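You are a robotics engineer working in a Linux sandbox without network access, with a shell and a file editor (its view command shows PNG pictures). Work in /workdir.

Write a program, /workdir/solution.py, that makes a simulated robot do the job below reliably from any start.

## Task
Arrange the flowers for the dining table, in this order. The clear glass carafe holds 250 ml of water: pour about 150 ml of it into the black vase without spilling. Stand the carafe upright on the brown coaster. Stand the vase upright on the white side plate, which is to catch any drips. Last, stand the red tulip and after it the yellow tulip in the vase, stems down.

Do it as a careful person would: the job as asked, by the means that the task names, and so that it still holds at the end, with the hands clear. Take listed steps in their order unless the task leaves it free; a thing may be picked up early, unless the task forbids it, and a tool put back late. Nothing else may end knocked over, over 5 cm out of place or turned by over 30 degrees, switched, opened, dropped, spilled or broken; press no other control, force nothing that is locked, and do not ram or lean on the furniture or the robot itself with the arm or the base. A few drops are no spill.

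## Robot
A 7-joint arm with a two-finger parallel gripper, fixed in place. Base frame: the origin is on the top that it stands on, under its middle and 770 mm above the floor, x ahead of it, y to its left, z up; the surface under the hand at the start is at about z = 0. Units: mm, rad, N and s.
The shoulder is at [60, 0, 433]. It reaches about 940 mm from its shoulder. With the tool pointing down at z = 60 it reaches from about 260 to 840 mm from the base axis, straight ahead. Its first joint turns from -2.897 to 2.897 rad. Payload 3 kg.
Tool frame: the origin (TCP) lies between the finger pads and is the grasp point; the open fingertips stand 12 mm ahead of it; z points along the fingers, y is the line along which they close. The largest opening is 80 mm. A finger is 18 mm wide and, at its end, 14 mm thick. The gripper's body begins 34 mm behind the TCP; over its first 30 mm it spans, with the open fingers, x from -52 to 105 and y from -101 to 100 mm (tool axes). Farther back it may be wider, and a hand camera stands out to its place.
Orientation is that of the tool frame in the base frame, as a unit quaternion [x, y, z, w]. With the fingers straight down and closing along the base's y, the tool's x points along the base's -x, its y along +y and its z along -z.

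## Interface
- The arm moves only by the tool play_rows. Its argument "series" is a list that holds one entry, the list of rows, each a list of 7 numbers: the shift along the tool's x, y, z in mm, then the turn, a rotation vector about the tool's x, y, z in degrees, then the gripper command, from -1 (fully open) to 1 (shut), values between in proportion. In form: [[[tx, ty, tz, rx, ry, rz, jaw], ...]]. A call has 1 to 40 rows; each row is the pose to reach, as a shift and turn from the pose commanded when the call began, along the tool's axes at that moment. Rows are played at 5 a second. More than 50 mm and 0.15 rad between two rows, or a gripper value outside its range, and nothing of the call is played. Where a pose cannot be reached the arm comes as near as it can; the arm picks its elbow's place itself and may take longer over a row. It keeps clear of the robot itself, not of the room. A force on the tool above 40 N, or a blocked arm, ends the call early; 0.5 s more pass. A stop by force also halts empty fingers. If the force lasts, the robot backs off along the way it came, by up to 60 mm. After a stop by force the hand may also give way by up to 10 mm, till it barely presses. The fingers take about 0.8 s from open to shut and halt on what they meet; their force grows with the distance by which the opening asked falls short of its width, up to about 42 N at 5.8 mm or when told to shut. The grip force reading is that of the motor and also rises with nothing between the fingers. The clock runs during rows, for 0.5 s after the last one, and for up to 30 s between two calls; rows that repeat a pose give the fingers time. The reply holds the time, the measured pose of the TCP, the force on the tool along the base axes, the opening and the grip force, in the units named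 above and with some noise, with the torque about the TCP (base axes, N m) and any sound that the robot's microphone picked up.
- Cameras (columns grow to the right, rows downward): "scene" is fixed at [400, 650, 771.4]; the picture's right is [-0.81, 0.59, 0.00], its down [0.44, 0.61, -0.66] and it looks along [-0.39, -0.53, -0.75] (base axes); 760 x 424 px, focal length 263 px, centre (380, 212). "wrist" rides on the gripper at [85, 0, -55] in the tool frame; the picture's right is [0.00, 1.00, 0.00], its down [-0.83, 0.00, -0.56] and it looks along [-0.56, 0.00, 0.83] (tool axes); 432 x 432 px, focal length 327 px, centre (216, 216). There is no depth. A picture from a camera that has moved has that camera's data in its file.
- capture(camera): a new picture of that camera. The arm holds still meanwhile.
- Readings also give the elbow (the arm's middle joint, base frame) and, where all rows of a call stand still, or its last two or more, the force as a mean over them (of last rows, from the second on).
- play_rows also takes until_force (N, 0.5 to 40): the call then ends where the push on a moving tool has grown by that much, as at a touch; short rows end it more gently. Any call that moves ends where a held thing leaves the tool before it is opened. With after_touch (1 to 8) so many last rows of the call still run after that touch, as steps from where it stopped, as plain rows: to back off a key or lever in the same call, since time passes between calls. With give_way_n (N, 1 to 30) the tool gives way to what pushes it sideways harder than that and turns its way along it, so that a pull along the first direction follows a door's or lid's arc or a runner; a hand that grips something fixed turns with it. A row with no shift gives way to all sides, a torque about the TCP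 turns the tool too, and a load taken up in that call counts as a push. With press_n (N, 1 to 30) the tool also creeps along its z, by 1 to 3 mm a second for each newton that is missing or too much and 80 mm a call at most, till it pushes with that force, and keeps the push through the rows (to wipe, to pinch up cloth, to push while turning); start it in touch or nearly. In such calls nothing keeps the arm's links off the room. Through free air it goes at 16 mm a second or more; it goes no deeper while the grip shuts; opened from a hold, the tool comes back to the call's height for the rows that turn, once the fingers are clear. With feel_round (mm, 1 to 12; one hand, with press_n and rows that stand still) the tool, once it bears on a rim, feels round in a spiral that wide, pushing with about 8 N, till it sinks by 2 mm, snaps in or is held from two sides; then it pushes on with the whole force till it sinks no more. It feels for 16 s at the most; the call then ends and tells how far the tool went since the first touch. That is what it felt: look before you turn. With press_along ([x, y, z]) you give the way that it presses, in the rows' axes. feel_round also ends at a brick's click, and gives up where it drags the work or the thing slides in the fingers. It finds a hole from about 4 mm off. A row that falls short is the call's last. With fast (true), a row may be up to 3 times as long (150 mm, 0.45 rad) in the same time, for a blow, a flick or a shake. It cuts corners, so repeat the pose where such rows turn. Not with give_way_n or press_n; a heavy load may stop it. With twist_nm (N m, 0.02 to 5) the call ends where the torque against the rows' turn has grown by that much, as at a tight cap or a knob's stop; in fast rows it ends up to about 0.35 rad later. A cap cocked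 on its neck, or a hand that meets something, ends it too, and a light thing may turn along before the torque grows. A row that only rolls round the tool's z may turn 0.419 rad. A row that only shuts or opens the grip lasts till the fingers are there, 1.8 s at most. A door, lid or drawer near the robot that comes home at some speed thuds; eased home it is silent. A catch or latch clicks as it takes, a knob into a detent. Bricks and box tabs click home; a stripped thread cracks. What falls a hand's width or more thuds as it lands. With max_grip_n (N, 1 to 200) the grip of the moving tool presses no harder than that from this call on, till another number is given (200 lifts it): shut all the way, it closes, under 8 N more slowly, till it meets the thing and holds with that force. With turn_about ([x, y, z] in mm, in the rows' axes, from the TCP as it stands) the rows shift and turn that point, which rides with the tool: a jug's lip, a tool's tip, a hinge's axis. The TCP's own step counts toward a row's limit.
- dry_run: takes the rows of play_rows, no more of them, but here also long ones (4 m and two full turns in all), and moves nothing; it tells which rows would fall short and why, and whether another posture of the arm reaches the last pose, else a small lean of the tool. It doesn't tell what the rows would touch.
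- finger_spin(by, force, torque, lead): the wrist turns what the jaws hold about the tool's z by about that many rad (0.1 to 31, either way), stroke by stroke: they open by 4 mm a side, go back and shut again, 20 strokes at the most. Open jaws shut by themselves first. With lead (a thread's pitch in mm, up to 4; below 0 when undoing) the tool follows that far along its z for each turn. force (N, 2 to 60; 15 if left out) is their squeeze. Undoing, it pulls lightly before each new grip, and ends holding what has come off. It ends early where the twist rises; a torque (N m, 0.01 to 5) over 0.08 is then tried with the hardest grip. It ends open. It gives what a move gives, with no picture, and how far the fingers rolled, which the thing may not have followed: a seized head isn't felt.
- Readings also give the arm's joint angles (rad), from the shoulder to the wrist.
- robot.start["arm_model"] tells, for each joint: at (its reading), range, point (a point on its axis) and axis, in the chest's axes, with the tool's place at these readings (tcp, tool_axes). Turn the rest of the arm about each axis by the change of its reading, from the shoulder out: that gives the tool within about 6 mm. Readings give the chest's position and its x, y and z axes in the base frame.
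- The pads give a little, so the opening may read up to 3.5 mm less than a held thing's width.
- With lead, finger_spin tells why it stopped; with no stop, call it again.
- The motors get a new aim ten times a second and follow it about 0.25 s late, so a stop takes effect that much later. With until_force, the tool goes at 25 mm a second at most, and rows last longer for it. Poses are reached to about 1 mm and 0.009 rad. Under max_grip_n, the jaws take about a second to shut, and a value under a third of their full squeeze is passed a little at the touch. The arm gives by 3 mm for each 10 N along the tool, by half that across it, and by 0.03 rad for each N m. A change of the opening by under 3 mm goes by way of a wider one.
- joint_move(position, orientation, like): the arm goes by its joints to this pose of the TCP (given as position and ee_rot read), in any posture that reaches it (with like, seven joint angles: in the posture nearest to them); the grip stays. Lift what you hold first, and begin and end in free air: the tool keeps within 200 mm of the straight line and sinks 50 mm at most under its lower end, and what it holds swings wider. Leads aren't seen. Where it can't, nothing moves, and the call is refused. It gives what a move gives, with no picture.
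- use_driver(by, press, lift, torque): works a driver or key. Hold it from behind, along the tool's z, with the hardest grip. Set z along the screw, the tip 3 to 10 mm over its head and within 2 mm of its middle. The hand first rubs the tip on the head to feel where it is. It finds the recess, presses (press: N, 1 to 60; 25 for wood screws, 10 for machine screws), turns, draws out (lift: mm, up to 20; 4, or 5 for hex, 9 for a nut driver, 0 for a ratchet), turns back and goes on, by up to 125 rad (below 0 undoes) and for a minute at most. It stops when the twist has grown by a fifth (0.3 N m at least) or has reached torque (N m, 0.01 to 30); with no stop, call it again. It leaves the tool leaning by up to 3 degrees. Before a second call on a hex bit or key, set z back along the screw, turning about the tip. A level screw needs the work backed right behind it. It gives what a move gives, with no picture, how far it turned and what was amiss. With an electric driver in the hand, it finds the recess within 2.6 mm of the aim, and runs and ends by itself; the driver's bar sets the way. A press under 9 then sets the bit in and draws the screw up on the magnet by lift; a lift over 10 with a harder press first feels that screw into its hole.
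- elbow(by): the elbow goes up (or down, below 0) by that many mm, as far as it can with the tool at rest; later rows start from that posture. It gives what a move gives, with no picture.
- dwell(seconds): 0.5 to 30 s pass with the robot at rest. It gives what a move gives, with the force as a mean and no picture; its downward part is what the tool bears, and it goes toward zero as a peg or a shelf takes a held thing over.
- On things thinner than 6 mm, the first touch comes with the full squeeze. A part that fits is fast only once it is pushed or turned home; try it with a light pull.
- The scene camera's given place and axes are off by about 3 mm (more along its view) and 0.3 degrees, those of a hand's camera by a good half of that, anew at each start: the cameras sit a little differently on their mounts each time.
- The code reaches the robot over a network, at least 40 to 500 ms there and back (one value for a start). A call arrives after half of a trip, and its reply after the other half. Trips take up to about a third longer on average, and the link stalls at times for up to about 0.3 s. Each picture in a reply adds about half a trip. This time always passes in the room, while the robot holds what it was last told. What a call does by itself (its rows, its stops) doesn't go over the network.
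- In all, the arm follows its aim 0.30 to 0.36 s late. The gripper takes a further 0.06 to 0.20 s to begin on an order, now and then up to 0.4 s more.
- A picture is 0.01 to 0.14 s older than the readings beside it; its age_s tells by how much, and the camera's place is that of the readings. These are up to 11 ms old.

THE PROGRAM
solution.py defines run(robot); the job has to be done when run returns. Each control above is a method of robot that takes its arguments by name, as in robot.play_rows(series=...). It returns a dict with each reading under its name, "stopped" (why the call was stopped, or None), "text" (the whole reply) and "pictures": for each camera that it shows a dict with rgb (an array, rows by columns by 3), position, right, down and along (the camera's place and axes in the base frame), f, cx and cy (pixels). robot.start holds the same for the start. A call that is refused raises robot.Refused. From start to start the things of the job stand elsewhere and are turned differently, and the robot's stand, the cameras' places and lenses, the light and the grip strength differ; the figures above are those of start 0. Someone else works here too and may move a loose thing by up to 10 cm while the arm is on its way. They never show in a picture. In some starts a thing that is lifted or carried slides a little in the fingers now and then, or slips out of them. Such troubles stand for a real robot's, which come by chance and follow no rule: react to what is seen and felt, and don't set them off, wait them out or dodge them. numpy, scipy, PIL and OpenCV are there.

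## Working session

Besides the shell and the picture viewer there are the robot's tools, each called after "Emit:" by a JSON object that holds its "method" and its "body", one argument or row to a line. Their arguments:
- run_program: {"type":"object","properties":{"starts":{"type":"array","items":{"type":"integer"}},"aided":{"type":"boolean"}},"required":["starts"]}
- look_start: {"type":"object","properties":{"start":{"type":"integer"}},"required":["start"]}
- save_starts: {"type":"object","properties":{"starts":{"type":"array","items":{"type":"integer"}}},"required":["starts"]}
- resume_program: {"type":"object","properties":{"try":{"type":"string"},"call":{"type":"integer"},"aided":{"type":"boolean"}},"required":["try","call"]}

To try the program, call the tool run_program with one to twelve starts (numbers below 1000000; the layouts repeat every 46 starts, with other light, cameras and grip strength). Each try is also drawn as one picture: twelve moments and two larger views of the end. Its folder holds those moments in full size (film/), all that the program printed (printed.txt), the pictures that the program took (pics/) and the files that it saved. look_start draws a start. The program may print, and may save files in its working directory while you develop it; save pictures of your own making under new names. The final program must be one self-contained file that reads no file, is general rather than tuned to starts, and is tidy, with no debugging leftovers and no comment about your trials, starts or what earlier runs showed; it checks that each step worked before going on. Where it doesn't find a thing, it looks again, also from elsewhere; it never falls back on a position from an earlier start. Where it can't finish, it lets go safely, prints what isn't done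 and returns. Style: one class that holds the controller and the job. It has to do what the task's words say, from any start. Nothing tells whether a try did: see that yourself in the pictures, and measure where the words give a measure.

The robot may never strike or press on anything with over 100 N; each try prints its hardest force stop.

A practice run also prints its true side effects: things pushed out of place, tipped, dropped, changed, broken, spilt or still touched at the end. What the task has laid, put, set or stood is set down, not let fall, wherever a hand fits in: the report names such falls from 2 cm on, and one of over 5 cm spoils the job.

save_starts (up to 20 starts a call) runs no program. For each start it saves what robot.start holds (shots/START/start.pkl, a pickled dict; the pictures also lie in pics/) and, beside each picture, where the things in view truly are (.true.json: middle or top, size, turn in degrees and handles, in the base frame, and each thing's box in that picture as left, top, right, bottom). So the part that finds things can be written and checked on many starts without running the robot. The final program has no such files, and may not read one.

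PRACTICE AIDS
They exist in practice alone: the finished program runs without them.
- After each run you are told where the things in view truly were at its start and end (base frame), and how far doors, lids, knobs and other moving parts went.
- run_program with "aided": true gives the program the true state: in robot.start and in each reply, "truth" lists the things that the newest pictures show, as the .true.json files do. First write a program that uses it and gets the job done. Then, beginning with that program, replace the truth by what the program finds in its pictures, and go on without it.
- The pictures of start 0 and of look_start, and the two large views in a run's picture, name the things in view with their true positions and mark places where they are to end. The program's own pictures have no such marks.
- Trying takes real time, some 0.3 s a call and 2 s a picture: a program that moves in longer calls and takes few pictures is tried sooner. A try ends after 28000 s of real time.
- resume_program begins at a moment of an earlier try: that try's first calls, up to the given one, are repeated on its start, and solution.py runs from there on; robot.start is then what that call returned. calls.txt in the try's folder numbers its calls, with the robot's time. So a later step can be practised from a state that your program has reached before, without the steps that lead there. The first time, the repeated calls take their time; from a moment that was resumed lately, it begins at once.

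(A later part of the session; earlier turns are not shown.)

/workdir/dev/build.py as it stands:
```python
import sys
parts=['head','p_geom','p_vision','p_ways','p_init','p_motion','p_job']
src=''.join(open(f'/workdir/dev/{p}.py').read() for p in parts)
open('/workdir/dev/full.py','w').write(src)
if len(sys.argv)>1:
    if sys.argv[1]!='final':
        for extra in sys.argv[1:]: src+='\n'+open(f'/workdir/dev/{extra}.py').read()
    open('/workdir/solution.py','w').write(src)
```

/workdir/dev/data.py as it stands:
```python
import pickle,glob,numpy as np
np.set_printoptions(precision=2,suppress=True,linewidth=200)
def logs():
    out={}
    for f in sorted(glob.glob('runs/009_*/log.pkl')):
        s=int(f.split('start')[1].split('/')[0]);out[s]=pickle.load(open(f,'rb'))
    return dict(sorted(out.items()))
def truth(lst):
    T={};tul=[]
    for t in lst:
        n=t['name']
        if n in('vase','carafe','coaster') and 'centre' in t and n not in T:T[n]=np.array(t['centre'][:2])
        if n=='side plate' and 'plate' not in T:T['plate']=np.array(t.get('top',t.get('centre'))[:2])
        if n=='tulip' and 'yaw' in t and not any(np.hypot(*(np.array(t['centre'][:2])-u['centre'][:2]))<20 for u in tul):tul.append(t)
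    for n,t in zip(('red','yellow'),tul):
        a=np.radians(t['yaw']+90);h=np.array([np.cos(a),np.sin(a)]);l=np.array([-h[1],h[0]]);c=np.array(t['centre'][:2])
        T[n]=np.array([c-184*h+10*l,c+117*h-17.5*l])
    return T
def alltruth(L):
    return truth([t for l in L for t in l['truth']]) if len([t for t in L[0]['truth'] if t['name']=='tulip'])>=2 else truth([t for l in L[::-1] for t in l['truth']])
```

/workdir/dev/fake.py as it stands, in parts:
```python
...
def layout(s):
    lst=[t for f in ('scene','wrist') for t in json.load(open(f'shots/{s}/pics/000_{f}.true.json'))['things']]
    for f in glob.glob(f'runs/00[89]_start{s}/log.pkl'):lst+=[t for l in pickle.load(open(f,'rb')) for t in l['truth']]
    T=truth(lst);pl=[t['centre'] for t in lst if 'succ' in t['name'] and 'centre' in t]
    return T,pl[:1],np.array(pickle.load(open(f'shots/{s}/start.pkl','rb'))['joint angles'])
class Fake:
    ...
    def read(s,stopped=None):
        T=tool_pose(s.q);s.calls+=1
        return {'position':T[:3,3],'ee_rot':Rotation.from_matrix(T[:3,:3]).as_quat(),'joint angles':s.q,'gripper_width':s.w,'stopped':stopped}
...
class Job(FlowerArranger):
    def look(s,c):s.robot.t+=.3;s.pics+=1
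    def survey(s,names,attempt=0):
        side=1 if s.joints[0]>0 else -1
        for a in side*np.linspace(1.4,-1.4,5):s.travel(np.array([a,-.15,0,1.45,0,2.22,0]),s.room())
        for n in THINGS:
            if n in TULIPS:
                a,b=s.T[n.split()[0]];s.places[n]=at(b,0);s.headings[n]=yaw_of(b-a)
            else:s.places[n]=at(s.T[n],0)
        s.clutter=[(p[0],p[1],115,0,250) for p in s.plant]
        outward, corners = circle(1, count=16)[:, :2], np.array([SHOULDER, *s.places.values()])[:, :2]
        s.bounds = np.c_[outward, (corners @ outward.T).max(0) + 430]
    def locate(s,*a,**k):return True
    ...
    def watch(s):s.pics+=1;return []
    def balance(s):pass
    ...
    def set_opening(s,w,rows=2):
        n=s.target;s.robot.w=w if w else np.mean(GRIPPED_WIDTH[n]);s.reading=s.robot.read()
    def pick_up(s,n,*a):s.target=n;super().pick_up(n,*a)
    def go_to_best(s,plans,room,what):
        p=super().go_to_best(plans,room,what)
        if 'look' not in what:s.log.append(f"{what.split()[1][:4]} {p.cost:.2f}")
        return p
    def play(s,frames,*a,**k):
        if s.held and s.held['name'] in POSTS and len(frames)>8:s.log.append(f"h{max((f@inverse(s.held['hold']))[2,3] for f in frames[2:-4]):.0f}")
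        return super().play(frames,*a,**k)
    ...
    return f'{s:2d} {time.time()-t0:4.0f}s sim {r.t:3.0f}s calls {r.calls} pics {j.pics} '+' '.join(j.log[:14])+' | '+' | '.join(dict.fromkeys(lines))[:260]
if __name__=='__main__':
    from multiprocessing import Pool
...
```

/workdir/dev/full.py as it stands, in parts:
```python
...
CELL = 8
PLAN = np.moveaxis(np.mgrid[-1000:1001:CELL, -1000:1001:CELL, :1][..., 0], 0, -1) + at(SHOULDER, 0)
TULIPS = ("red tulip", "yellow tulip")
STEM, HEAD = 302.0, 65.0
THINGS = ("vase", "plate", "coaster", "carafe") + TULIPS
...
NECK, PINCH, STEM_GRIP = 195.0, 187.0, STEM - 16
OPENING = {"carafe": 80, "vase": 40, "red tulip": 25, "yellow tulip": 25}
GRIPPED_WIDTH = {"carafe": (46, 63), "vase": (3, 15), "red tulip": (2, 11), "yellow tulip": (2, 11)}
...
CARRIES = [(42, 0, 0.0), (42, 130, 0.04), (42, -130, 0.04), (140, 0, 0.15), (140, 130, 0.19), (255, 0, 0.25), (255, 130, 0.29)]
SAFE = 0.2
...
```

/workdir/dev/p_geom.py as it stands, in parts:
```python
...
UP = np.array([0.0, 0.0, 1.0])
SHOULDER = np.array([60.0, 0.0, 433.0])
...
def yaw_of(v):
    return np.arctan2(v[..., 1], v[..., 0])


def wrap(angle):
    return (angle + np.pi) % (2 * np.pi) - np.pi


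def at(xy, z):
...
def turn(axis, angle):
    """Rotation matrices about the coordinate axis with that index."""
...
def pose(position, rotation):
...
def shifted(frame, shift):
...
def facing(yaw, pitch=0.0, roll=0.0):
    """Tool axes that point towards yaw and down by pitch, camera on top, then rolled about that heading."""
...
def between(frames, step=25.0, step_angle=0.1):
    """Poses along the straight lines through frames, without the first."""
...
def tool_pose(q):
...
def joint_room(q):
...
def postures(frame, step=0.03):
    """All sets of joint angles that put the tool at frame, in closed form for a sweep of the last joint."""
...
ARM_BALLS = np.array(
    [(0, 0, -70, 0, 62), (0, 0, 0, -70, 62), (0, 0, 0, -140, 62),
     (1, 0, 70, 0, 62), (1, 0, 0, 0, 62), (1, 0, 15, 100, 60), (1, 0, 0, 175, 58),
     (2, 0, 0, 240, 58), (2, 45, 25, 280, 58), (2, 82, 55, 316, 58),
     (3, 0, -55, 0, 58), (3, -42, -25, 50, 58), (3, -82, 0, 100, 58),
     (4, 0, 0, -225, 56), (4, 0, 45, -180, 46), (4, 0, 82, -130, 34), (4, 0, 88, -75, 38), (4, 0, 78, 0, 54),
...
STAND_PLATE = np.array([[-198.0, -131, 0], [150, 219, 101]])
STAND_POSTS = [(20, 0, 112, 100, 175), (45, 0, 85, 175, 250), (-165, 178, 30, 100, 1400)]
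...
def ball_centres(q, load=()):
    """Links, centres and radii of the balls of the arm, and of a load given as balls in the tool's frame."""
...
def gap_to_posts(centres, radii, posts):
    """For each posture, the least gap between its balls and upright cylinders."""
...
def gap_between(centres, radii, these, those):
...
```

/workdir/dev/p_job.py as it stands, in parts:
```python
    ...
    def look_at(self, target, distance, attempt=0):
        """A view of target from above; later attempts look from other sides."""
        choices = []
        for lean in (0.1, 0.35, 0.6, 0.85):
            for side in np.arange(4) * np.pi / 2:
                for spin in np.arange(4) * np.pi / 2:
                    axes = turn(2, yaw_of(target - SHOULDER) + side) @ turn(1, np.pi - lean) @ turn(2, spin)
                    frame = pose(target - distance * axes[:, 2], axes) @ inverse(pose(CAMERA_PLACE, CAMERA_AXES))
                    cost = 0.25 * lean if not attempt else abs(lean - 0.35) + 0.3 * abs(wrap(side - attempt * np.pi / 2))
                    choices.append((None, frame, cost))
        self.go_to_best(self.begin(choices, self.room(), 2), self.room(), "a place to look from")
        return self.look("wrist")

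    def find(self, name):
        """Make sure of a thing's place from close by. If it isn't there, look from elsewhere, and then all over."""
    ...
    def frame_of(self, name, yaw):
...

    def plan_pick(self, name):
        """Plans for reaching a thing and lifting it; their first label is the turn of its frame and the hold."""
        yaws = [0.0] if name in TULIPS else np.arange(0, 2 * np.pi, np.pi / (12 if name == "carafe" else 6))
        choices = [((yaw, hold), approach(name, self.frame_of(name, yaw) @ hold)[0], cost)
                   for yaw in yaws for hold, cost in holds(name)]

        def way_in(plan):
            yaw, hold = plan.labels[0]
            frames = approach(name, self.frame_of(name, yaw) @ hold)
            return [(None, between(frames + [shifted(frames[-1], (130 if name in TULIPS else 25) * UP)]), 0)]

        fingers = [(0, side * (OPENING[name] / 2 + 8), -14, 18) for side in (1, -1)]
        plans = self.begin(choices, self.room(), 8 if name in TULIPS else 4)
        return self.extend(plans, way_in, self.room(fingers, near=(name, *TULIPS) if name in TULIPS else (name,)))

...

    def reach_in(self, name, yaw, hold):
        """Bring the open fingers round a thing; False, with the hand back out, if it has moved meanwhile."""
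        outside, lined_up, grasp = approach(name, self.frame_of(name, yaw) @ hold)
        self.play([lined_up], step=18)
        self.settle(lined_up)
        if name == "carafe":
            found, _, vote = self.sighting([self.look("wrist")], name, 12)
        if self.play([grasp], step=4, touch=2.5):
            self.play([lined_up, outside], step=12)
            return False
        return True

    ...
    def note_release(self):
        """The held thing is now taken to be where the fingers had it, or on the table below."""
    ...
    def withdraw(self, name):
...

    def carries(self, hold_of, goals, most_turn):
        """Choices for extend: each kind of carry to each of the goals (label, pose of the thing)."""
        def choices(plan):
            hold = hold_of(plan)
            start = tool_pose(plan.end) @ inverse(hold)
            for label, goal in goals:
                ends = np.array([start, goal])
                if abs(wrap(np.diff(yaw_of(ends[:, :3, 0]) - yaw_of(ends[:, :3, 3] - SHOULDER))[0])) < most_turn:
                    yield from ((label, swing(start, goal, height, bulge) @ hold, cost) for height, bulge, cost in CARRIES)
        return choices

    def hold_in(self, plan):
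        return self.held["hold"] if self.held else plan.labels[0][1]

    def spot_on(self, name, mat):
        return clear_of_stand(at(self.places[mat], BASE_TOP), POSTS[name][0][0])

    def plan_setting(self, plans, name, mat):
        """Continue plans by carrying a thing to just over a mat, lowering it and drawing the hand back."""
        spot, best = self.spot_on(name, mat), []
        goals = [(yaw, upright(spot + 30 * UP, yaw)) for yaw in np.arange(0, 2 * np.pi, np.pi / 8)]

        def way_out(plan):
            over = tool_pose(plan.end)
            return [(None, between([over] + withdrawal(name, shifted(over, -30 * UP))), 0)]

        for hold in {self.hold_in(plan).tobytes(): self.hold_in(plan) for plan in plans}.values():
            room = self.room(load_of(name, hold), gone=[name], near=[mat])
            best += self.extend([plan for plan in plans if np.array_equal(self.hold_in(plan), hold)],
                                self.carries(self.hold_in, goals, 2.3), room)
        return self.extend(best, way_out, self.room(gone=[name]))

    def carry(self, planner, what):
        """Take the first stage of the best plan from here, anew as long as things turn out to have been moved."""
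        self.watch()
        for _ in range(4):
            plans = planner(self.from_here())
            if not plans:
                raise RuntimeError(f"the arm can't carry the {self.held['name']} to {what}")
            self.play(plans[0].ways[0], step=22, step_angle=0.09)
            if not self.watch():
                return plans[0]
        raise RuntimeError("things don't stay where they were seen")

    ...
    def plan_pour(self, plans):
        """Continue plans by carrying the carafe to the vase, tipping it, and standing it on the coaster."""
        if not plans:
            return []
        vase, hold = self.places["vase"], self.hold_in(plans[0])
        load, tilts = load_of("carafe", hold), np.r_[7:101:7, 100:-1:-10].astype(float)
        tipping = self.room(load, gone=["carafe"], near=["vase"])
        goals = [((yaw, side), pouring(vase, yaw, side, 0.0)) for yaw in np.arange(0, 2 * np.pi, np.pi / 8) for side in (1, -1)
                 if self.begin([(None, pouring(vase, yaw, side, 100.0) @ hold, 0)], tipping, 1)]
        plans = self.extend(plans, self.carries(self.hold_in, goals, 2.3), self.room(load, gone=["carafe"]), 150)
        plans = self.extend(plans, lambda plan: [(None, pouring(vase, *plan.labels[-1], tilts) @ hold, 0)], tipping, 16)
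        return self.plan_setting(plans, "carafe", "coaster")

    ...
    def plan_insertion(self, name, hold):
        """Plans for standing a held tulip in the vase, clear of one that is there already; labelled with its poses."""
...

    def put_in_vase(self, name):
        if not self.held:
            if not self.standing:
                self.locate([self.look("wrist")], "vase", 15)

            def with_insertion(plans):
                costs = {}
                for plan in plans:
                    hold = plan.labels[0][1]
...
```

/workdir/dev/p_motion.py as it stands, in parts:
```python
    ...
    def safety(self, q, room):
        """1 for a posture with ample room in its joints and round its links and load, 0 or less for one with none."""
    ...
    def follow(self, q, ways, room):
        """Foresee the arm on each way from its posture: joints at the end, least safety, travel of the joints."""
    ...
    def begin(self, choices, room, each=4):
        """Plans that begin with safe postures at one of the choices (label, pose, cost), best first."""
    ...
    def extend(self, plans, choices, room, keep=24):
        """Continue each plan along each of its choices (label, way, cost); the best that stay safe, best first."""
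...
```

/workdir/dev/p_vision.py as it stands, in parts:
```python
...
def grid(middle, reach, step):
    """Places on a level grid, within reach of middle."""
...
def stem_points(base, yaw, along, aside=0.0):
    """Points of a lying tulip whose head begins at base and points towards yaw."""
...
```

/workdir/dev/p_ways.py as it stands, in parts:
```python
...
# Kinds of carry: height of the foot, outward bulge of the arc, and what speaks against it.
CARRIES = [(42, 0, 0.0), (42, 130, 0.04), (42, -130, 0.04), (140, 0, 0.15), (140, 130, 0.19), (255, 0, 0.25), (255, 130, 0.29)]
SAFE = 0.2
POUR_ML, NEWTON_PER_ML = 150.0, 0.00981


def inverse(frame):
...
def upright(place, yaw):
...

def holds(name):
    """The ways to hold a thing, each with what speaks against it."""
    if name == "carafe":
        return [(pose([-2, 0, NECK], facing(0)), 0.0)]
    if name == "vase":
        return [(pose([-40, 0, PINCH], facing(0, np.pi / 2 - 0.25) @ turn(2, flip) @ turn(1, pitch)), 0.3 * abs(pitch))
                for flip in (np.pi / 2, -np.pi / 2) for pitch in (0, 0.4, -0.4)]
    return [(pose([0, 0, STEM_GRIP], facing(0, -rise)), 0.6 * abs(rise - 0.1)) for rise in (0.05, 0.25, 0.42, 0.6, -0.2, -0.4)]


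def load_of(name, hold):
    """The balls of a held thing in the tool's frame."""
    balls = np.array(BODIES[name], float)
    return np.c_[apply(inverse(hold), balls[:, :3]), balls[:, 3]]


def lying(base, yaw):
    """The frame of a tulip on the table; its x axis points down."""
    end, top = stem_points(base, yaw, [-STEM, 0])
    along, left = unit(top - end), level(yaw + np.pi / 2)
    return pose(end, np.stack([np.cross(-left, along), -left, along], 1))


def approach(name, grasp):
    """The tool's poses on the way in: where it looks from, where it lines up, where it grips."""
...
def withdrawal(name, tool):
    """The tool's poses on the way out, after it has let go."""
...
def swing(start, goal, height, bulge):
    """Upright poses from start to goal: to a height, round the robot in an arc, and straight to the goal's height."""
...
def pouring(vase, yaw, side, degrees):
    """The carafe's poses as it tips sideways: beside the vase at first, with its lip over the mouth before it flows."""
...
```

```bash
cd /workdir && sed -i 's/np.stack(\[np.cross(-left, along), -left, along\], 1)/np.stack([np.cross(left, along), left, along], 1)/' dev/p_ways.py && python3 dev/build.py && timeout 570 python3 dev/fake.py 2>&1 | cut -c1-250
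```

```text
 0    6s sim 307s calls 84 pics 32 cara 0.28 h42 h173 h190 h42 vase 1.50 h255 red 0.31 the 0.19 yell 0.75 the 0.55 | all done
 1    6s sim 295s calls 82 pics 32 cara 0.25 h42 h173 h190 vase 0.12 h42 red 0.31 the 0.19 yell 0.62 the 0.56 | all done
 2    6s sim 295s calls 80 pics 32 cara 0.55 h173 h190 h255 vase 0.16 h42 red 0.25 the 0.13 yell 0.54 the 0.47 | all done
 3    7s sim 300s calls 83 pics 32 cara 0.26 h173 h190 h42 vase 0.13 h42 red 0.26 the 0.12 yell 0.64 the 0.49 | all done
 4    5s sim 212s calls 48 pics 20 cara 0.34 h42 h173 h190 h42 vase 0.96 h42 | trying to stand the red tulip in the vase: the arm can't reach the red tulip | not done: stand the red tulip in the vase; stand the yellow tulip in the vase
 5    7s sim 313s calls 86 pics 32 cara 0.28 h42 h173 h190 h42 vase 0.25 h42 red 0.28 the 0.20 yell 0.79 the 0.64 | all done
 6    6s sim 296s calls 81 pics 32 cara 0.60 h255 h173 h190 vase 0.16 h42 red 0.20 the 0.13 yell 0.60 the 0.51 | all done
 7    5s sim 263s calls 67 pics 25 cara 0.37 h173 h190 h42 vase 0.12 h42 red 0.42 the 0.19 | trying to stand the yellow tulip in the vase: the arm can't reach the yellow tulip | not done: stand the yellow tulip in the vase
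 8    6s sim 197s calls 40 pics 14 cara 0.34 h42 h173 h190 | trying to stand the vase on the plate: the arm can't reach the vase | not done: stand the vase on the plate; stand the red tulip in the vase; stand the yellow tulip in the vase
 9    6s sim 299s calls 82 pics 32 cara 0.33 h42 h173 h190 h42 vase 0.10 h42 red 0.33 the 0.19 yell 0.64 the 0.55 | all done
10    6s sim 292s calls 80 pics 32 cara 0.28 h42 h173 h190 h42 vase 0.10 h42 red 0.32 the 0.19 yell 0.63 the 0.54 | all done
11    6s sim 257s calls 66 pics 25 cara 0.28 h42 h173 h190 h42 vase 0.10 h42 red 0.47 the 0.19 | trying to stand the yellow tulip in the vase: the arm can't reach the yellow tulip | not done: stand the yellow tulip in the vase
12    6s sim 304s calls 84 pics 32 cara 0.26 h42 h173 h190 h42 vase 0.19 h42 red 0.31 the 0.23 yell 0.70 the 0.58 | all done
13    5s sim 296s calls 81 pics 32 cara 0.39 h173 h190 h42 vase 0.13 h42 red 0.33 the 0.19 yell 0.63 the 0.55 | all done
14    7s sim 314s calls 86 pics 32 cara 0.65 h173 h190 h42 vase 1.09 h255 red 0.30 the 0.19 yell 0.73 the 0.54 | all done
15    6s sim 253s calls 64 pics 25 cara 0.31 h42 h173 h190 vase 0.12 h42 red 0.60 the 0.20 | trying to stand the yellow tulip in the vase: the arm can't reach the yellow tulip | not done: stand the yellow tulip in the vase
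16    5s sim 264s calls 68 pics 25 cara 0.51 h42 h173 h190 h42 vase 0.12 h42 red 0.51 the 0.20 | trying to stand the yellow tulip in the vase: the arm can't reach the yellow tulip | not done: stand the yellow tulip in the vase
17    6s sim 299s calls 82 pics 32 cara 0.35 h173 h190 h42 vase 0.30 h42 red 0.30 the 0.21 yell 0.64 the 0.56 | all done
18    5s sim 253s calls 65 pics 25 cara 0.33 h173 h190 h42 vase 0.16 h42 red 0.49 the 0.20 | trying to stand the yellow tulip in the vase: the arm can't reach the yellow tulip | not done: stand the yellow tulip in the vase
19    7s sim 289s calls 79 pics 32 cara 0.25 h173 h190 h42 vase 0.13 h42 red 0.26 the 0.19 yell 0.63 the 0.54 | all done
20    7s sim 295s calls 81 pics 32 cara 0.28 h173 h190 h42 vase 0.10 h42 red 0.32 the 0.17 yell 0.60 the 0.53 | all done
21    7s sim 293s calls 80 pics 32 cara 0.28 h42 h173 h190 vase 0.10 h42 red 0.30 the 0.18 yell 0.65 the 0.55 | all done
22    6s sim 289s calls 79 pics 32 cara 0.25 h173 h190 h42 vase 0.11 h42 red 0.27 the 0.19 yell 0.64 the 0.55 | all done
23    6s sim 247s calls 63 pics 25 cara 0.25 h173 h190 h42 vase 0.12 h42 red 0.33 the 0.18 | trying to stand the yellow tulip in the vase: the arm can't reach the yellow tulip | not done: stand the yellow tulip in the vase
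24    6s sim 307s calls 84 pics 32 cara 0.31 h42 h173 h190 h42 vase 0.38 h42 red 0.29 the 0.21 yell 0.63 the 0.56 | all done
25    7s sim 303s calls 83 pics 32 cara 0.54 h255 h173 h190 vase 0.14 h42 red 0.27 the 0.14 yell 0.55 the 0.48 | all done
26    6s sim 289s calls 79 pics 32 cara 0.25 h173 h190 h42 vase 0.14 h42 red 0.27 the 0.19 yell 0.64 the 0.55 | all done
27    6s sim 251s calls 64 pics 25 cara 0.29 h42 h173 h190 h42 vase 0.11 h42 red 0.49 the 0.18 | trying to stand the yellow tulip in the vase: the arm can't reach the yellow tulip | not done: stand the yellow tulip in the vase
28    6s sim 252s calls 64 pics 25 cara 0.30 h42 h173 h190 h42 vase 0.11 h42 red 0.59 the 0.20 | trying to stand the yellow tulip in the vase: the arm can't reach the yellow tulip | not done: stand the yellow tulip in the vase
29    6s sim 260s calls 66 pics 25 cara 0.45 h42 h173 h190 h42 vase 0.11 h42 red 0.42 the 0.19 | trying to stand the yellow tulip in the vase: the arm can't reach the yellow tulip | not done: stand the yellow tulip in the vase
30    5s sim 292s calls 80 pics 32 cara 0.30 h173 h190 h42 vase 0.07 h42 red 0.25 the 0.13 yell 0.55 the 0.48 | all done
31    6s sim 296s calls 81 pics 32 cara 0.29 h42 h173 h190 h42 vase 0.39 h42 red 0.29 the 0.20 yell 0.64 the 0.56 | all done
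32    6s sim 303s calls 83 pics 32 cara 0.26 h173 h190 h42 vase 0.20 h42 red 0.32 the 0.23 yell 0.68 the 0.60 | all done
33    6s sim 256s calls 63 pics 25 cara 0.63 h42 h173 h190 h140 vase 0.17 h42 red 0.45 the 0.17 | trying to stand the yellow tulip in the vase: the arm can't reach the yellow tulip | not done: stand the yellow tulip in the vase
34    6s sim 300s calls 82 pics 32 cara 0.26 h173 h190 h42 vase 0.12 h42 red 0.27 the 0.19 yell 0.64 the 0.55 | all done
35    6s sim 298s calls 81 pics 32 cara 0.54 h140 h173 h190 h42 vase 0.10 h42 red 0.21 the 0.13 yell 0.69 the 0.62 | all done
```

```bash
cd /workdir && cat > /tmp/a.py <<'EOF'
import sys;sys.path.insert(0,'dev')
from fake import *
for s in range(36):
    T,pl,q=layout(s);o=f'{s:2d} '
    for n in('red','yellow'):
        a,b=T[n];r=np.hypot(*(b-SHOULDER[:2]));h=yaw_of(b-a)
        best=[]
        for rise in(0.05,0.25,0.42,0.6,0.7):
            g=approach(n+' tulip',lying(at(b,0),h)@pose([0,0,STEM_GRIP],facing(0,-rise)))[-1];Q=postures(g)
            best.append(joint_room(Q).max() if len(Q) else -1)
        o+=f'{n[0]} r{r:.0f} end{np.hypot(*(a-SHOULDER[:2])):.0f} rel{np.degrees(wrap(h-yaw_of(b-SHOULDER[:2]))):4.0f} {np.round(best,2)} '
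        
    if max(np.hypot(*(T[n][1]-SHOULDER[:2])) for n in('red','yellow'))>700 or s==8:print(o)
T,pl,q=layout(8);print(T,pl)
EOF
python3 /tmp/a.py
```

```text
 0 r r736 end469 rel  22 [0.45 0.48 0.48 0.56 0.57] y r793 end549 rel  29 [0.18 0.24 0.27 0.42 0.42] 
 4 r r856 end611 rel  29 [-1.   -1.   -1.   -1.    0.07] y r923 end698 rel  35 [-1 -1 -1 -1 -1] 
 7 r r787 end540 rel  28 [0.21 0.27 0.3  0.44 0.43] y r853 end627 rel  35 [-1.   -1.   -1.   -1.    0.08] 
 8 r r592 end304 rel -12 [0.81 0.71 0.72 0.35 0.2 ] y r589 end287 rel  -1 [0.8  0.69 0.65 0.27 0.09] 
11 r r804 end540 rel  23 [0.11 0.27 0.27 0.39 0.37] y r862 end618 rel  30 [-1 -1 -1 -1 -1] 
14 r r736 end469 rel  22 [0.45 0.48 0.48 0.56 0.57] y r792 end548 rel  29 [0.18 0.24 0.27 0.43 0.42] 
15 r r790 end577 rel  37 [0.09 0.18 0.36 0.43 0.43] y r868 end675 rel  42 [-1 -1 -1 -1 -1] 
16 r r799 end560 rel  31 [0.11 0.18 0.27 0.4  0.4 ] y r869 end651 rel  37 [-1 -1 -1 -1 -1] 
18 r r813 end557 rel  26 [-1.    0.19  0.21  0.35  0.35] y r876 end639 rel  32 [-1 -1 -1 -1 -1] 
23 r r787 end540 rel  28 [0.21 0.27 0.3  0.44 0.43] y r853 end627 rel  35 [-1.   -1.   -1.   -1.    0.08] 
27 r r790 end577 rel  37 [0.09 0.18 0.36 0.43 0.43] y r868 end675 rel  42 [-1 -1 -1 -1 -1] 
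28 r r797 end562 rel  32 [0.12 0.18 0.3  0.41 0.41] y r868 end654 rel  37 [-1 -1 -1 -1 -1] 
29 r r787 end540 rel  28 [0.21 0.27 0.3  0.44 0.43] y r853 end627 rel  35 [-1.   -1.   -1.   -1.    0.08] 
33 r r776 end550 rel  33 [0.2  0.22 0.39 0.47 0.46] y r849 end644 rel  39 [-1.   -1.   -1.   -1.    0.06] 
{'carafe': array([640., 454.]), 'vase': array([468., 290.]), 'coaster': array([295., 413.]), 'plate': array([ 50., 306.]), 'red': array([[347. , 100. ],
       [648. ,  72.5]]), 'yellow': array([[347. , -11. ],
       [648. , -38.5]])} []
```

```bash
cd /workdir && cat >> dev/fake.py <<'EOF'
def terms(j,q,room):
    load,posts,near_posts=room;q=np.atleast_2d(q)
    link,centres,radii=ball_centres(q,load);is_load=(np.arange(len(link))>=len(ARM_BALLS))[link>=2]
    outer,sized,arm=centres[:,link>=2],radii[link>=2],(link>=2)&(link<6)
    outside=np.maximum(np.maximum(STAND_PLATE[0]-outer,outer-STAND_PLATE[1]),0)
    D=dict(posts=gap_to_posts(outer,sized,posts)/50,near=gap_to_posts(centres[:,arm],radii[arm],near_posts)/50,floor=(outer[...,2]-sized+np.where(is_load,40,12)).min(1)/50,
      bounds=(j.bounds[:,2]-(outer[...,:2]@j.bounds[:,:2].T+sized[:,None]).max(1)).min(1)/50,plate=(np.linalg.norm(outside,axis=2)-sized+12*is_load).min(1)/40,
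      sposts=gap_to_posts(outer,sized,STAND_POSTS)/40,self1=gap_between(centres,radii,link>=5,link<=2)/40,self2=gap_between(centres,radii,link==6,(link==3)|(np.arange(len(link))==13))/40,joint=joint_room(q)/.25)
    return {k:round(float(v.min()),2) for k,v in D.items() if v.min()<1}
def setup(s):
    T,plant,q=layout(s);r=Fake(q);j=Job(r);j.T=T;j.plant=plant;j.out=0;j.log=[];j.pics=0;j.survey(THINGS);return j
EOF
python3 - <<'EOF'
s=open('/workdir/dev/fake.py').read()
a=s.index("if __name__");b=s.index("def terms")
open('/workdir/dev/fake.py','w').write(s[:a]+s[b:]+s[a:b])
EOF
cat > /tmp/a.py <<'EOF'
import sys;sys.path.insert(0,'dev')
from fake import *
for s in (8,0,14,4,31):
    j=setup(s);j.places['carafe']=j.spot_on('carafe','coaster');spot=j.spot_on('vase','plate');print(s,spot,j.plant)
    res=[]
    for yaw in np.arange(0,6.28,np.pi/8):
        for k,(hold,c) in enumerate(holds('vase')):
            room=j.room(load_of('vase',hold),gone=['vase'],near=['plate'])
            Q=postures(upright(spot,yaw)@hold)
            if len(Q):
                sf=j.safety(Q,room);i=sf.argmax();res.append((sf[i],yaw,k,Q[i],terms(j,Q[i],room)))
    res.sort(key=lambda r:-r[0]);print(sum(r[0]>.2 for r in res),'ok')
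    for r in res[:12:3]:print('  ',round(r[0],2),round(np.degrees(r[1])),*r[2:])
    P=j.plan_pick('vase');P2=j.plan_setting(P,'vase','plate');print(len(P),[round(p.cost,2) for p in P2[:5]])
EOF
python3 /tmp/a.py
```

```text
8 [ 50. 306.   6.] []
94 ok
   0.78 90 3 [ 1.6   0.   -0.22  2.83 -2.54 -0.08 -2.36] {'floor': 0.9, 'plate': 0.78, 'joint': 0.84}
   0.78 158 4 [ 1.11 -0.01  0.25  2.81  0.45  0.76 -0.26] {'floor': 0.9, 'plate': 0.78, 'joint': 0.91}
   0.78 247 0 [ 1.69  0.04 -0.16  2.75  0.17  0.6   1.78] {'floor': 0.9, 'plate': 0.78}
   0.78 0 1 [ 2.17  0.07 -0.37  2.7  -0.15  0.83  0.4 ] {'floor': 0.9, 'plate': 0.78, 'sposts': 0.96}
24 []
0 [ 235. -100.    6.] []
57 ok
   0.73 90 1 [-2.14  0.32  0.71  2.85 -2.37 -0.32 -2.15] {'floor': 0.9, 'plate': 0.73, 'joint': 0.76}
   0.73 202 2 [-1.8  -0.68  1.72  2.77 -2.52 -0.37 -2.66] {'floor': 0.9, 'plate': 0.73, 'joint': 0.84}
   0.73 112 2 [-2.35  0.86  1.57  2.85 -1.08  1.31 -3.29] {'floor': 0.9, 'plate': 0.73, 'joint': 0.74}
   0.73 90 2 [ 0.63 -1.11 -1.63  2.85 -1.14  1.45 -2.99] {'floor': 0.9, 'plate': 0.73, 'joint': 0.75}
24 [np.float64(1.75)]
14 [ 230. -138.    6.] [[3.0, -270.0, 112.0]]
54 ok
   0.61 112 2 [ 0.72 -1.45 -1.63  2.77 -1.37  1.85 -3.23] {'floor': 0.9, 'bounds': 0.93, 'plate': 0.61}
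   0.61 158 5 [ 0.48 -1.18 -1.72  2.83 -1.08  1.2  -1.19] {'floor': 0.9, 'bounds': 0.94, 'plate': 0.61, 'joint': 0.83}
   0.61 90 4 [-2.6   0.34  1.71  2.86 -0.6   0.91 -0.35] {'posts': 0.97, 'floor': 0.9, 'plate': 0.61, 'joint': 0.69}
   0.61 158 1 [ 0.99  1.09 -1.54  2.8   1.28  1.56  0.28] {'floor': 0.9, 'plate': 0.61, 'joint': 0.95}
24 [np.float64(1.23), np.float64(1.46), np.float64(1.57)]
4 [293.  18.   6.] []
67 ok
   0.9 135 4 [ 1.76  0.65 -1.51  2.8   0.71  0.99 -1.34] {'floor': 0.9, 'joint': 0.93}
   0.9 292 3 [ 0.98  0.15 -0.29  2.78  2.54 -0.35  0.88] {'floor': 0.9, 'joint': 0.9}
   0.9 225 1 [-1.67  0.95  1.46  2.77 -0.92  1.15  1.6 ] {'floor': 0.9}
   0.9 247 5 [ 1.58 -0.88 -1.65  2.78 -0.94  1.21 -1.79] {'floor': 0.9}
24 [np.float64(0.91), np.float64(0.97), np.float64(1.0), np.float64(1.03), np.float64(1.05)]
31 [ 33. 292.   6.] []
90 ok
   0.43 315 0 [-2.07  0.01 -2.44  2.82 -0.25  0.56  1.21] {'floor': 0.9, 'plate': 0.43, 'sposts': 0.82, 'joint': 0.89}
   0.43 90 0 [ 1.5  -0.04 -0.1   2.9  -2.4  -0.05  0.67] {'floor': 0.9, 'plate': 0.43, 'joint': 0.57}
   0.43 202 3 [ 1.39 -0.07  0.13  2.91  0.54  0.47 -0.95] {'floor': 0.9, 'plate': 0.43, 'joint': 0.51}
   0.43 135 0 [ 1.4   0.08 -0.35  2.92 -1.87 -0.28 -0.98] {'floor': 0.9, 'plate': 0.43, 'joint': 0.48}
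24 [np.float64(0.41), np.float64(0.42), np.float64(0.42), np.float64(0.42), np.float64(0.43)]
```

```bash
cd /workdir && cat > /tmp/a.py <<'EOF'
import sys;sys.path.insert(0,'dev')
from fake import *
from collections import Counter
for s in (8,0,14):
    j=setup(s);j.places['carafe']=j.spot_on('carafe','coaster');spot=j.spot_on('vase','plate');print(s,j.places)
    P=j.plan_pick('vase');goals=[(yaw,upright(spot+30*UP,yaw)) for yaw in np.arange(0,2*np.pi,np.pi/8)]
    C=Counter()
    for p in P[:12]:
        hold=j.hold_in(p);room=j.room(load_of('vase',hold),gone=['vase'],near=['plate'])
        ch=list(j.carries(j.hold_in,goals,2.3)(p));q,sf,tr=j.follow([p.end]*len(ch),[c[1] for c in ch],room)
        for i in range(len(ch)):
            t=terms(j,q[i],room);k=min(t,key=t.get) if t else ''
            C[(CARRIES[i%len(CARRIES)][:2],'ok' if sf[i]>=SAFE else k if t and t[k]<SAFE else 'stride/miss')]+=1
    for c in CARRIES:print(c,{k[1]:v for k,v in C.items() if k[0]==c[:2]})
EOF
python3 /tmp/a.py
```

```text
8 {'vase': array([468., 290.,   0.]), 'plate': array([ 50., 306.,   0.]), 'coaster': array([295., 413.,   0.]), 'carafe': array([295., 413.,   6.]), 'red tulip': array([648. ,  72.5,   0. ]), 'yellow tulip': array([648. , -38.5,   0. ])}
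(42, 0, 0.0) {'posts': 144}
(42, 130, 0.04) {'posts': 143, 'joint': 1}
(42, -130, 0.04) {'joint': 22, 'plate': 72, 'posts': 46, 'stride/miss': 4}
(140, 0, 0.15) {'posts': 140, 'stride/miss': 4}
(140, 130, 0.19) {'posts': 142, 'joint': 2}
(255, 0, 0.25) {'posts': 141, 'sposts': 2, 'joint': 1}
(255, 130, 0.29) {'stride/miss': 13, 'posts': 128, 'joint': 3}
0 {'vase': array([342., 187.,   0.]), 'plate': array([ 235., -100.,    0.]), 'coaster': array([ 46., 342.,   0.]), 'carafe': array([ 46., 342.,   6.]), 'red tulip': array([760.11, 226.36,   0.  ]), 'yellow tulip': array([839.11, 148.36,   0.  ])}
(42, 0, 0.0) {'joint': 141, 'stride/miss': 3}
(42, 130, 0.04) {'joint': 143, 'stride/miss': 1}
(42, -130, 0.04) {'joint': 143, 'stride/miss': 1}
(140, 0, 0.15) {'joint': 140, 'stride/miss': 3, 'sposts': 1}
(140, 130, 0.19) {'joint': 141, 'stride/miss': 3}
(255, 0, 0.25) {'sposts': 43, 'joint': 96, 'stride/miss': 1, 'self1': 4}
(255, 130, 0.29) {'sposts': 46, 'joint': 94, 'self1': 4}
14 {'vase': array([392., 226.,   0.]), 'plate': array([ 230., -138.,    0.]), 'coaster': array([ 82., 235.,   0.]), 'carafe': array([ 82., 273.,   6.]), 'red tulip': array([760.11, 226.36,   0.  ]), 'yellow tulip': array([838.11, 148.36,   0.  ])}
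(42, 0, 0.0) {'joint': 133, 'stride/miss': 5}
(42, 130, 0.04) {'joint': 134, 'stride/miss': 4}
(42, -130, 0.04) {'joint': 138}
(140, 0, 0.15) {'joint': 130, 'stride/miss': 6, 'ok': 2}
(140, 130, 0.19) {'joint': 132, 'stride/miss': 4, 'ok': 2}
(255, 0, 0.25) {'sposts': 49, 'joint': 79, 'ok': 8, 'self1': 1, 'stride/miss': 1}
(255, 130, 0.29) {'sposts': 54, 'joint': 77, 'ok': 6, 'self1': 1}
```

```bash
cd /workdir && python3 - <<'EOF'
def sub(f,*pairs):
    s=open(f).read()
    for a,b in pairs:
        assert s.count(a)==1,(s.count(a),a)
        s=s.replace(a,b)
    open(f,'w').write(s)
open('dev/sub.py','w').write('''def sub(f,*pairs):
    f='/workdir/dev/'+f+'.py';s=open(f).read()
    for a,b in pairs:
        if isinstance(a,tuple):
            i=s.index(a[0]);k=s.index(a[1],i+1) if a[1] else len(s);s=s[:i]+b+s[k:]
            continue
        assert s.count(a)==1,(s.count(a),a)
        s=s.replace(a,b)
    open(f,'w').write(s)
''')
import sys;sys.path.insert(0,'dev')
from sub import sub
sub('p_ways',(('CARRIES = ','SAFE ='),'''CARRIES = [(height, bulge, cost + abs(bulge) / 3000) for height, cost in ((42, 0), (140, 0.15), (245, 0.25), (305, 0.3))
           for bulge in (0, 130, -130 if height < 100 else 260)]
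'''),
(('def holds','def load_of'),'''def holds(name, by_foot=False):
    """The ways to hold a thing, each with what speaks against it. A tulip is held under its head or by its foot."""
    if name == "carafe":
        return [(pose([-2, 0, NECK], facing(0)), 0.0)]
    if name == "vase":
        return [(pose([-40, 0, PINCH], facing(0, np.pi / 2 - 0.25) @ turn(2, flip) @ turn(1, pitch)), 0.3 * abs(pitch))
                for flip in (np.pi / 2, -np.pi / 2) for pitch in (0, 0.4, -0.4)]
    if by_foot:
        return [(pose([-7, 0, 75], facing(0, -rise, np.pi)), rise) for rise in (0.05, 0.3)]
    return [(pose([0, 0, STEM_GRIP], facing(0, -rise)), 0.6 * abs(rise - 0.1)) for rise in (0.05, 0.25, 0.42, 0.55, -0.2, -0.4)]


'''),
('facing(0, -rise, np.pi))','facing(0, -rise) @ turn(2, np.pi))'))
sub('p_job',
(('    def plan_pick','    def reach_in'),'''    def plan_pick(self, name, by_foot=False):
        """Plans for reaching a thing and lifting it; their first label is the turn of its frame and the hold."""
        yaws = [0.0] if name in TULIPS else np.arange(0, 2 * np.pi, np.pi / (12 if name == "carafe" else 6))
        choices = [((yaw, hold), approach(name, self.frame_of(name, yaw) @ hold)[0], cost)
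                   for yaw in yaws for hold, cost in holds(name, by_foot)]

        def way_in(plan):
            yaw, hold = plan.labels[0]
            frames = approach(name, self.frame_of(name, yaw) @ hold)
            return [(None, between(frames + [shifted(frames[-1], LIFT * UP)]), 0)]

        fingers = [(0, side * (OPENING[name] / 2 + 8), -14, 18) for side in (1, -1)]
        plans = self.begin(choices, self.room(), 8 if name in TULIPS else 4)
        return self.extend(plans, way_in, self.room(fingers, near=TULIPS if name in TULIPS else [name]), 120)

    def widening(self, plans, onward):
        """What onward makes of the best plans, or of more of them if that isn't good."""
        found = []
        for some in (plans[:20], plans[20:]):
            if some and not (found and found[0].cost < 0.6):
                found = sorted(found + onward(some), key=lambda plan: plan.cost)
        return found

    def pick_up(self, name, onward, by_foot=False):
        """Grip a thing in a way that suits what onward makes of the plans, and lift it a little."""
        for _ in range(4):
            plan = self.go_to_best(self.widening(self.plan_pick(name, by_foot), onward), self.room(), f"the {name}")
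            (yaw, hold), planned = plan.labels[0], self.frame_of(name, 0)
            self.set_opening(OPENING[name])
            others = set(self.watch()) - {name}
            if not self.locate([self.look("wrist")], name):
                self.find(name)
                continue
            change = abs(self.frame_of(name, 0) - planned)
            if not others and change[:3, 3].max() < 20 and change[:3, :3].max() < 0.15 and self.reach_in(name, yaw, hold):
                break
        else:
            raise RuntimeError(f"the {name} didn't stay where it was seen")
        self.set_opening(0, 3)
        width, (least, most) = self.reading["gripper_width"], GRIPPED_WIDTH[name]
        if not least < width < most:
            self.withdraw(name)
            raise RuntimeError(f"the fingers closed to {width:.0f} mm, not on the {name}")
        self.held = {"name": name, "hold": hold, "width": width, "by foot": by_foot, "from": self.frame_of(name, yaw)}
        del self.places[name]
        self.play([shifted(self.tool, LIFT * UP)], step=12)
        if name not in TULIPS:
            self.balance()

'''),
(('    def carries','    def spot_on'),'''    def hold_in(self, plan):
        return self.held["hold"] if self.held else plan.labels[0][1]

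    def by_hold(self, plans):
        """The holds that plans use, each with its plans."""
        groups = {}
        for plan in plans:
            groups.setdefault(self.hold_in(plan).tobytes(), (self.hold_in(plan), []))[1].append(plan)
        return groups.values()

    def plan_carry(self, plans, name, goals, near=(), keep=24):
        """Continue plans by each kind of carry to each of the goals (label, upright pose of the thing, cost)."""
        found = []
        for hold, group in self.by_hold(plans):
            flat = lying(np.zeros(3), 0.0) @ hold if name in TULIPS else hold

            def choices(plan):
                start = tool_pose(plan.end) @ inverse(flat)
                for label, goal, cost in goals:
                    ends = np.array([start, goal])
                    if abs(wrap(np.diff(yaw_of(ends[:, :3, 0]) - yaw_of(ends[:, :3, 3] - SHOULDER))[0])) < 2.3:
                        yield from ((label, swing(start, goal, height, bulge) @ flat, cost + more) for height, bulge, more in CARRIES)

            found += self.extend(group, choices, self.room(load_of(name, hold), [name], near), keep)
        return sorted(found, key=lambda plan: plan.cost)

'''),
(('        spot, best = self.spot_on','    def carry('),'''        goals = [(yaw, upright(self.spot_on(name, mat) + 30 * UP, yaw), 0) for yaw in np.arange(0, 2 * np.pi, np.pi / 8)]

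        def way_out(plan):
            over = tool_pose(plan.end)
            return [(None, between([over] + withdrawal(name, shifted(over, -30 * UP))), 0)]

        return self.extend(self.plan_carry(plans, name, goals, [mat]), way_out, self.room(gone=[name]))

'''),
('pouring(vase, yaw, side, 0.0)) for yaw','pouring(vase, yaw, side, 0.0), 0) for yaw'),
('self.extend(plans, self.carries(self.hold_in, goals, 2.3), self.room(load, gone=["carafe"]), 150)','self.plan_carry(plans, "carafe", goals, keep=150)'),
(('    def put_in_vase','        self.look("wrist")\n        hold'),'''    def plan_laying(self, plans, name):
        """Continue plans by carrying a tulip, held by its foot, to a free place where its head is within reach."""
        base = self.held["from"][:3, 3] + STEM * self.held["from"][:3, 2] if self.held else self.places[name]
        heading, goals, posts = self.headings[name], [], self.room(gone=[name])[1] + STAND_POSTS
        for place in grid(at(base, 0), 420, 60).astype(float):
            for yaw in heading + np.array([0, 0.5, -0.5, 1, -1]):
                points = stem_points(place, yaw, [-STEM - 20, -200, -100, -15, HEAD + 20])
                cells = np.clip((points - PLAN[0, 0])[:, :2] / CELL, 0, len(PLAN) - 1).astype(int)
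                balls = np.r_[points, [place + 150 * UP]][None], np.array([45, 45, 45, 45, 30, 120])
                if (450 < np.linalg.norm((place - SHOULDER)[:2]) < 740 and self.table[tuple(cells.T)].all()
                        and gap_to_posts(*balls, posts)[0] > 15):
                    goals.append(((place, yaw), upright(place + LIFT * UP, yaw), np.linalg.norm(place - base) / 500 + abs(yaw - heading) / 4))
        return self.plan_carry(plans, name, sorted(goals, key=lambda goal: goal[2])[:20])

    def lay_closer(self, name):
        place, yaw = self.carry(lambda plans: self.plan_laying(plans, name), "a place within reach").labels[0]
        self.play([approach(name, lying(place, yaw) @ self.held["hold"])[-1]], step=3, touch=2.5)
        self.note_release()
        self.places[name], self.headings[name] = place, yaw
        self.withdraw(name)

    def put_in_vase(self, name):
        def insertable(plans):
            return [plan._replace(cost=plan.cost + best.cost) for hold, group in self.by_hold(plans)
                    for best in self.plan_insertion(name, hold)[:1] for plan in group]

        if not self.held and not insertable(self.plan_pick(name)):
            self.pick_up(name, lambda plans: self.plan_laying(plans, name), by_foot=True)
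        if self.held and self.held["by foot"]:
            self.lay_closer(name)
        if not self.held:
            self.pick_up(name, insertable)
'''))
sub('p_ways',('SAFE = 0.2\n','SAFE = 0.2\nLIFT = 25.0\n'),
('''    if name == "vase":
        return [tool, shifted(tool, -40''','''    if ahead[2] < -0.7:
        return [tool, shifted(tool, -40'''))
EOF
python3 dev/build.py && timeout 570 python3 dev/fake.py 2>&1 | sed 's/ h173 h190//' | cut -c1-200
```

```text
 0   16s sim 301s calls 84 pics 31 cara 0.28 h42 h42 vase 0.56 h42 red 0.30 the 0.20 yell 0.73 the 0.56 | all done
 1   10s sim 295s calls 83 pics 31 cara 0.25 h42 vase 0.12 h42 red 0.30 the 0.20 yell 0.61 the 0.56 | all done
 2   10s sim 297s calls 82 pics 31 cara 0.56 h245 vase 0.16 h42 red 0.24 the 0.13 yell 0.53 the 0.47 | all done
 3   11s sim 291s calls 81 pics 31 cara 0.26 h42 vase 0.13 h42 red 0.25 the 0.12 yell 0.64 the 0.50 | all done
multiprocessing.pool.RemoteTraceback: 
"""
Traceback (most recent call last):
  File "/workdir/dev/fake.py", line 67, in one
    with contextlib.redirect_stdout(o):j.run()
                                       ~~~~~^^
  File "/workdir/dev/full.py", line 1213, in run
    step()
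    ~~~~^^
  File "/workdir/dev/full.py", line 1209, in <lambda>
    steps += [(f"stand the {name} in the vase", lambda name=name: self.put_in_vase(name)) for name in TULIPS]
                                                                  ~~~~~~~~~~~~~~~~^^^^^^
  File "/workdir/dev/full.py", line 1177, in put_in_vase
    self.pick_up(name, lambda plans: self.plan_laying(plans, name), by_foot=True)
    ~~~~~~~~~~~~^^^^^^^^^^^^^^^^^^^^^^^^^^^^^^^^^^^^^^^^^^^^^^^^^^^^^^^^^^^^^^^^^
TypeError: Job.pick_up() got an unexpected keyword argument 'by_foot'
"""

The above exception was the direct cause of the following exception:

Traceback (most recent call last):
  File "/workdir/dev/fake.py", line 85, in <module>
    for l in p.imap(one,S):print(l,flush=True)
             ~~~~~~^^^^^^^
TypeError: Job.pick_up() got an unexpected keyword argument 'by_foot'
```

```bash
cd /workdir && python3 - <<'EOF'
import sys;sys.path.insert(0,'dev')
from sub import sub
sub('fake',("def pick_up(s,n,*a):s.target=n;super().pick_up(n,*a)","def pick_up(s,n,*a,**k):s.target=n;super().pick_up(n,*a,**k)"),
("        s.clutter=[","""        pts=np.array([p[:2] for p in s.places.values()]+[s.T[n][0] for n in('red','yellow')]+[SHOULDER[:2]]);m=np.zeros(PLAN.shape[:2],np.uint8)
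        cv2.fillConvexPoly(m,cv2.convexHull(np.int32(((pts-PLAN[0,0,:2])/CELL)[:,::-1])),1);s.table=ndimage.binary_dilation(m,iterations=5)&((PLAN<STAND_PLATE[0])|(PLAN>STAND_PLATE[1]))[...,:2].any(-1)
        s.clutter=["""))
EOF
timeout 570 python3 dev/fake.py 2>&1 | sed 's/ h173 h190//' | cut -c1-200
```

```text
 0   16s sim 301s calls 84 pics 31 cara 0.28 h42 h42 vase 0.56 h42 red 0.30 the 0.20 yell 0.73 the 0.56 | all done
 1   10s sim 295s calls 83 pics 31 cara 0.25 h42 vase 0.12 h42 red 0.30 the 0.20 yell 0.61 the 0.56 | all done
 2   10s sim 297s calls 82 pics 31 cara 0.56 h245 vase 0.16 h42 red 0.24 the 0.13 yell 0.53 the 0.47 | all done
 3   12s sim 291s calls 81 pics 31 cara 0.26 h42 vase 0.13 h42 red 0.25 the 0.12 yell 0.64 the 0.50 | all done
 4   20s sim 332s calls 102 pics 39 cara 0.34 h42 h42 vase 0.33 h42 red 0.68 red 0.31 the 0.20 yell 0.96 yell 0.67 the 0.56 | all done
 5   10s sim 313s calls 87 pics 31 cara 0.28 h42 h42 vase 0.25 h42 red 0.27 the 0.20 yell 0.78 the 0.64 | all done
 6    9s sim 289s calls 79 pics 31 cara 0.60 h245 vase 0.16 h42 red 0.19 the 0.13 yell 0.59 the 0.51 | all done
 7   10s sim 321s calls 94 pics 35 cara 0.37 h42 vase 0.12 h42 red 0.41 the 0.19 yell 0.69 yell 0.66 the 0.54 | all done
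 8   10s sim 311s calls 86 pics 31 cara 0.34 h42 vase 0.47 h140 red 0.28 the 0.19 yell 0.61 the 0.56 | all done
 9   11s sim 292s calls 81 pics 31 cara 0.33 h42 h42 vase 0.10 h42 red 0.32 the 0.19 yell 0.63 the 0.55 | all done
10   11s sim 295s calls 82 pics 31 cara 0.28 h42 h42 vase 0.10 h42 red 0.31 the 0.19 yell 0.62 the 0.55 | all done
11   12s sim 318s calls 94 pics 35 cara 0.28 h42 h42 vase 0.10 h42 red 0.46 the 0.20 yell 0.95 yell 0.68 the 0.51 | all done
12   11s sim 304s calls 85 pics 31 cara 0.26 h42 h42 vase 0.19 h42 red 0.30 the 0.23 yell 0.69 the 0.59 | all done
13   10s sim 293s calls 81 pics 31 cara 0.39 h42 vase 0.13 h42 red 0.32 the 0.20 yell 0.62 the 0.55 | all done
14   21s sim 309s calls 86 pics 31 cara 0.65 h42 vase 0.48 h42 red 0.36 the 0.20 yell 0.72 the 0.55 | all done
15   12s sim 314s calls 92 pics 35 cara 0.31 h42 vase 0.12 h42 red 0.59 the 0.20 yell 0.80 yell 0.68 the 0.54 | all done
16   11s sim 322s calls 95 pics 35 cara 0.51 h42 h42 vase 0.12 h42 red 0.50 the 0.20 yell 0.80 yell 0.66 the 0.53 | all done
17   11s sim 292s calls 81 pics 31 cara 0.35 h42 vase 0.30 h42 red 0.29 the 0.21 yell 0.63 the 0.57 | all done
18   11s sim 315s calls 93 pics 35 cara 0.33 h42 vase 0.16 h42 red 0.48 the 0.21 yell 0.80 yell 0.65 the 0.53 | all done
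19   10s sim 286s calls 79 pics 31 cara 0.25 h42 vase 0.13 h42 red 0.25 the 0.19 yell 0.62 the 0.55 | all done
20   10s sim 295s calls 82 pics 31 cara 0.28 h42 vase 0.10 h42 red 0.31 the 0.18 yell 0.59 the 0.53 | all done
21   10s sim 292s calls 81 pics 31 cara 0.28 h42 vase 0.10 h42 red 0.29 the 0.18 yell 0.64 the 0.55 | all done
22   11s sim 285s calls 79 pics 31 cara 0.25 h42 vase 0.11 h42 red 0.26 the 0.20 yell 0.63 the 0.55 | all done
23   11s sim 302s calls 89 pics 35 cara 0.25 h42 vase 0.12 h42 red 0.32 the 0.19 yell 0.69 yell 0.66 the 0.54 | all done
24   10s sim 306s calls 85 pics 31 cara 0.31 h42 h42 vase 0.38 h42 red 0.28 the 0.21 yell 0.65 the 0.57 | all done
25   11s sim 299s calls 83 pics 31 cara 0.55 h245 vase 0.14 h42 red 0.26 the 0.14 yell 0.61 the 0.54 | all done
26   10s sim 286s calls 79 pics 31 cara 0.25 h42 vase 0.14 h42 red 0.26 the 0.20 yell 0.62 the 0.56 | all done
27   12s sim 315s calls 93 pics 35 cara 0.29 h42 h42 vase 0.11 h42 red 0.48 the 0.18 yell 0.80 yell 0.78 the 0.53 | all done
28   12s sim 310s calls 91 pics 35 cara 0.30 h42 h42 vase 0.11 h42 red 0.58 the 0.20 yell 0.80 yell 0.65 the 0.53 | all done
29   12s sim 318s calls 93 pics 35 cara 0.45 h42 h42 vase 0.11 h42 red 0.41 the 0.19 yell 0.69 yell 0.66 the 0.54 | all done
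30    8s sim 288s calls 80 pics 31 cara 0.30 h42 vase 0.07 h42 red 0.24 the 0.14 yell 0.54 the 0.49 | all done
31   11s sim 290s calls 80 pics 31 cara 0.29 h42 h42 vase 0.39 h42 red 0.28 the 0.20 yell 0.63 the 0.57 | all done
32   11s sim 302s calls 84 pics 31 cara 0.26 h42 vase 0.20 h42 red 0.31 the 0.23 yell 0.66 the 0.60 | all done
33   14s sim 317s calls 91 pics 35 cara 0.63 h42 h140 vase 0.17 h42 red 0.44 the 0.18 yell 0.68 yell 0.68 the 0.54 | all done
34   11s sim 297s calls 82 pics 31 cara 0.26 h42 vase 0.12 h42 red 0.26 the 0.20 yell 0.63 the 0.55 | all done
35   10s sim 298s calls 82 pics 31 cara 0.55 h140 h42 vase 0.10 h42 red 0.20 the 0.14 yell 0.68 the 0.62 | all done
```

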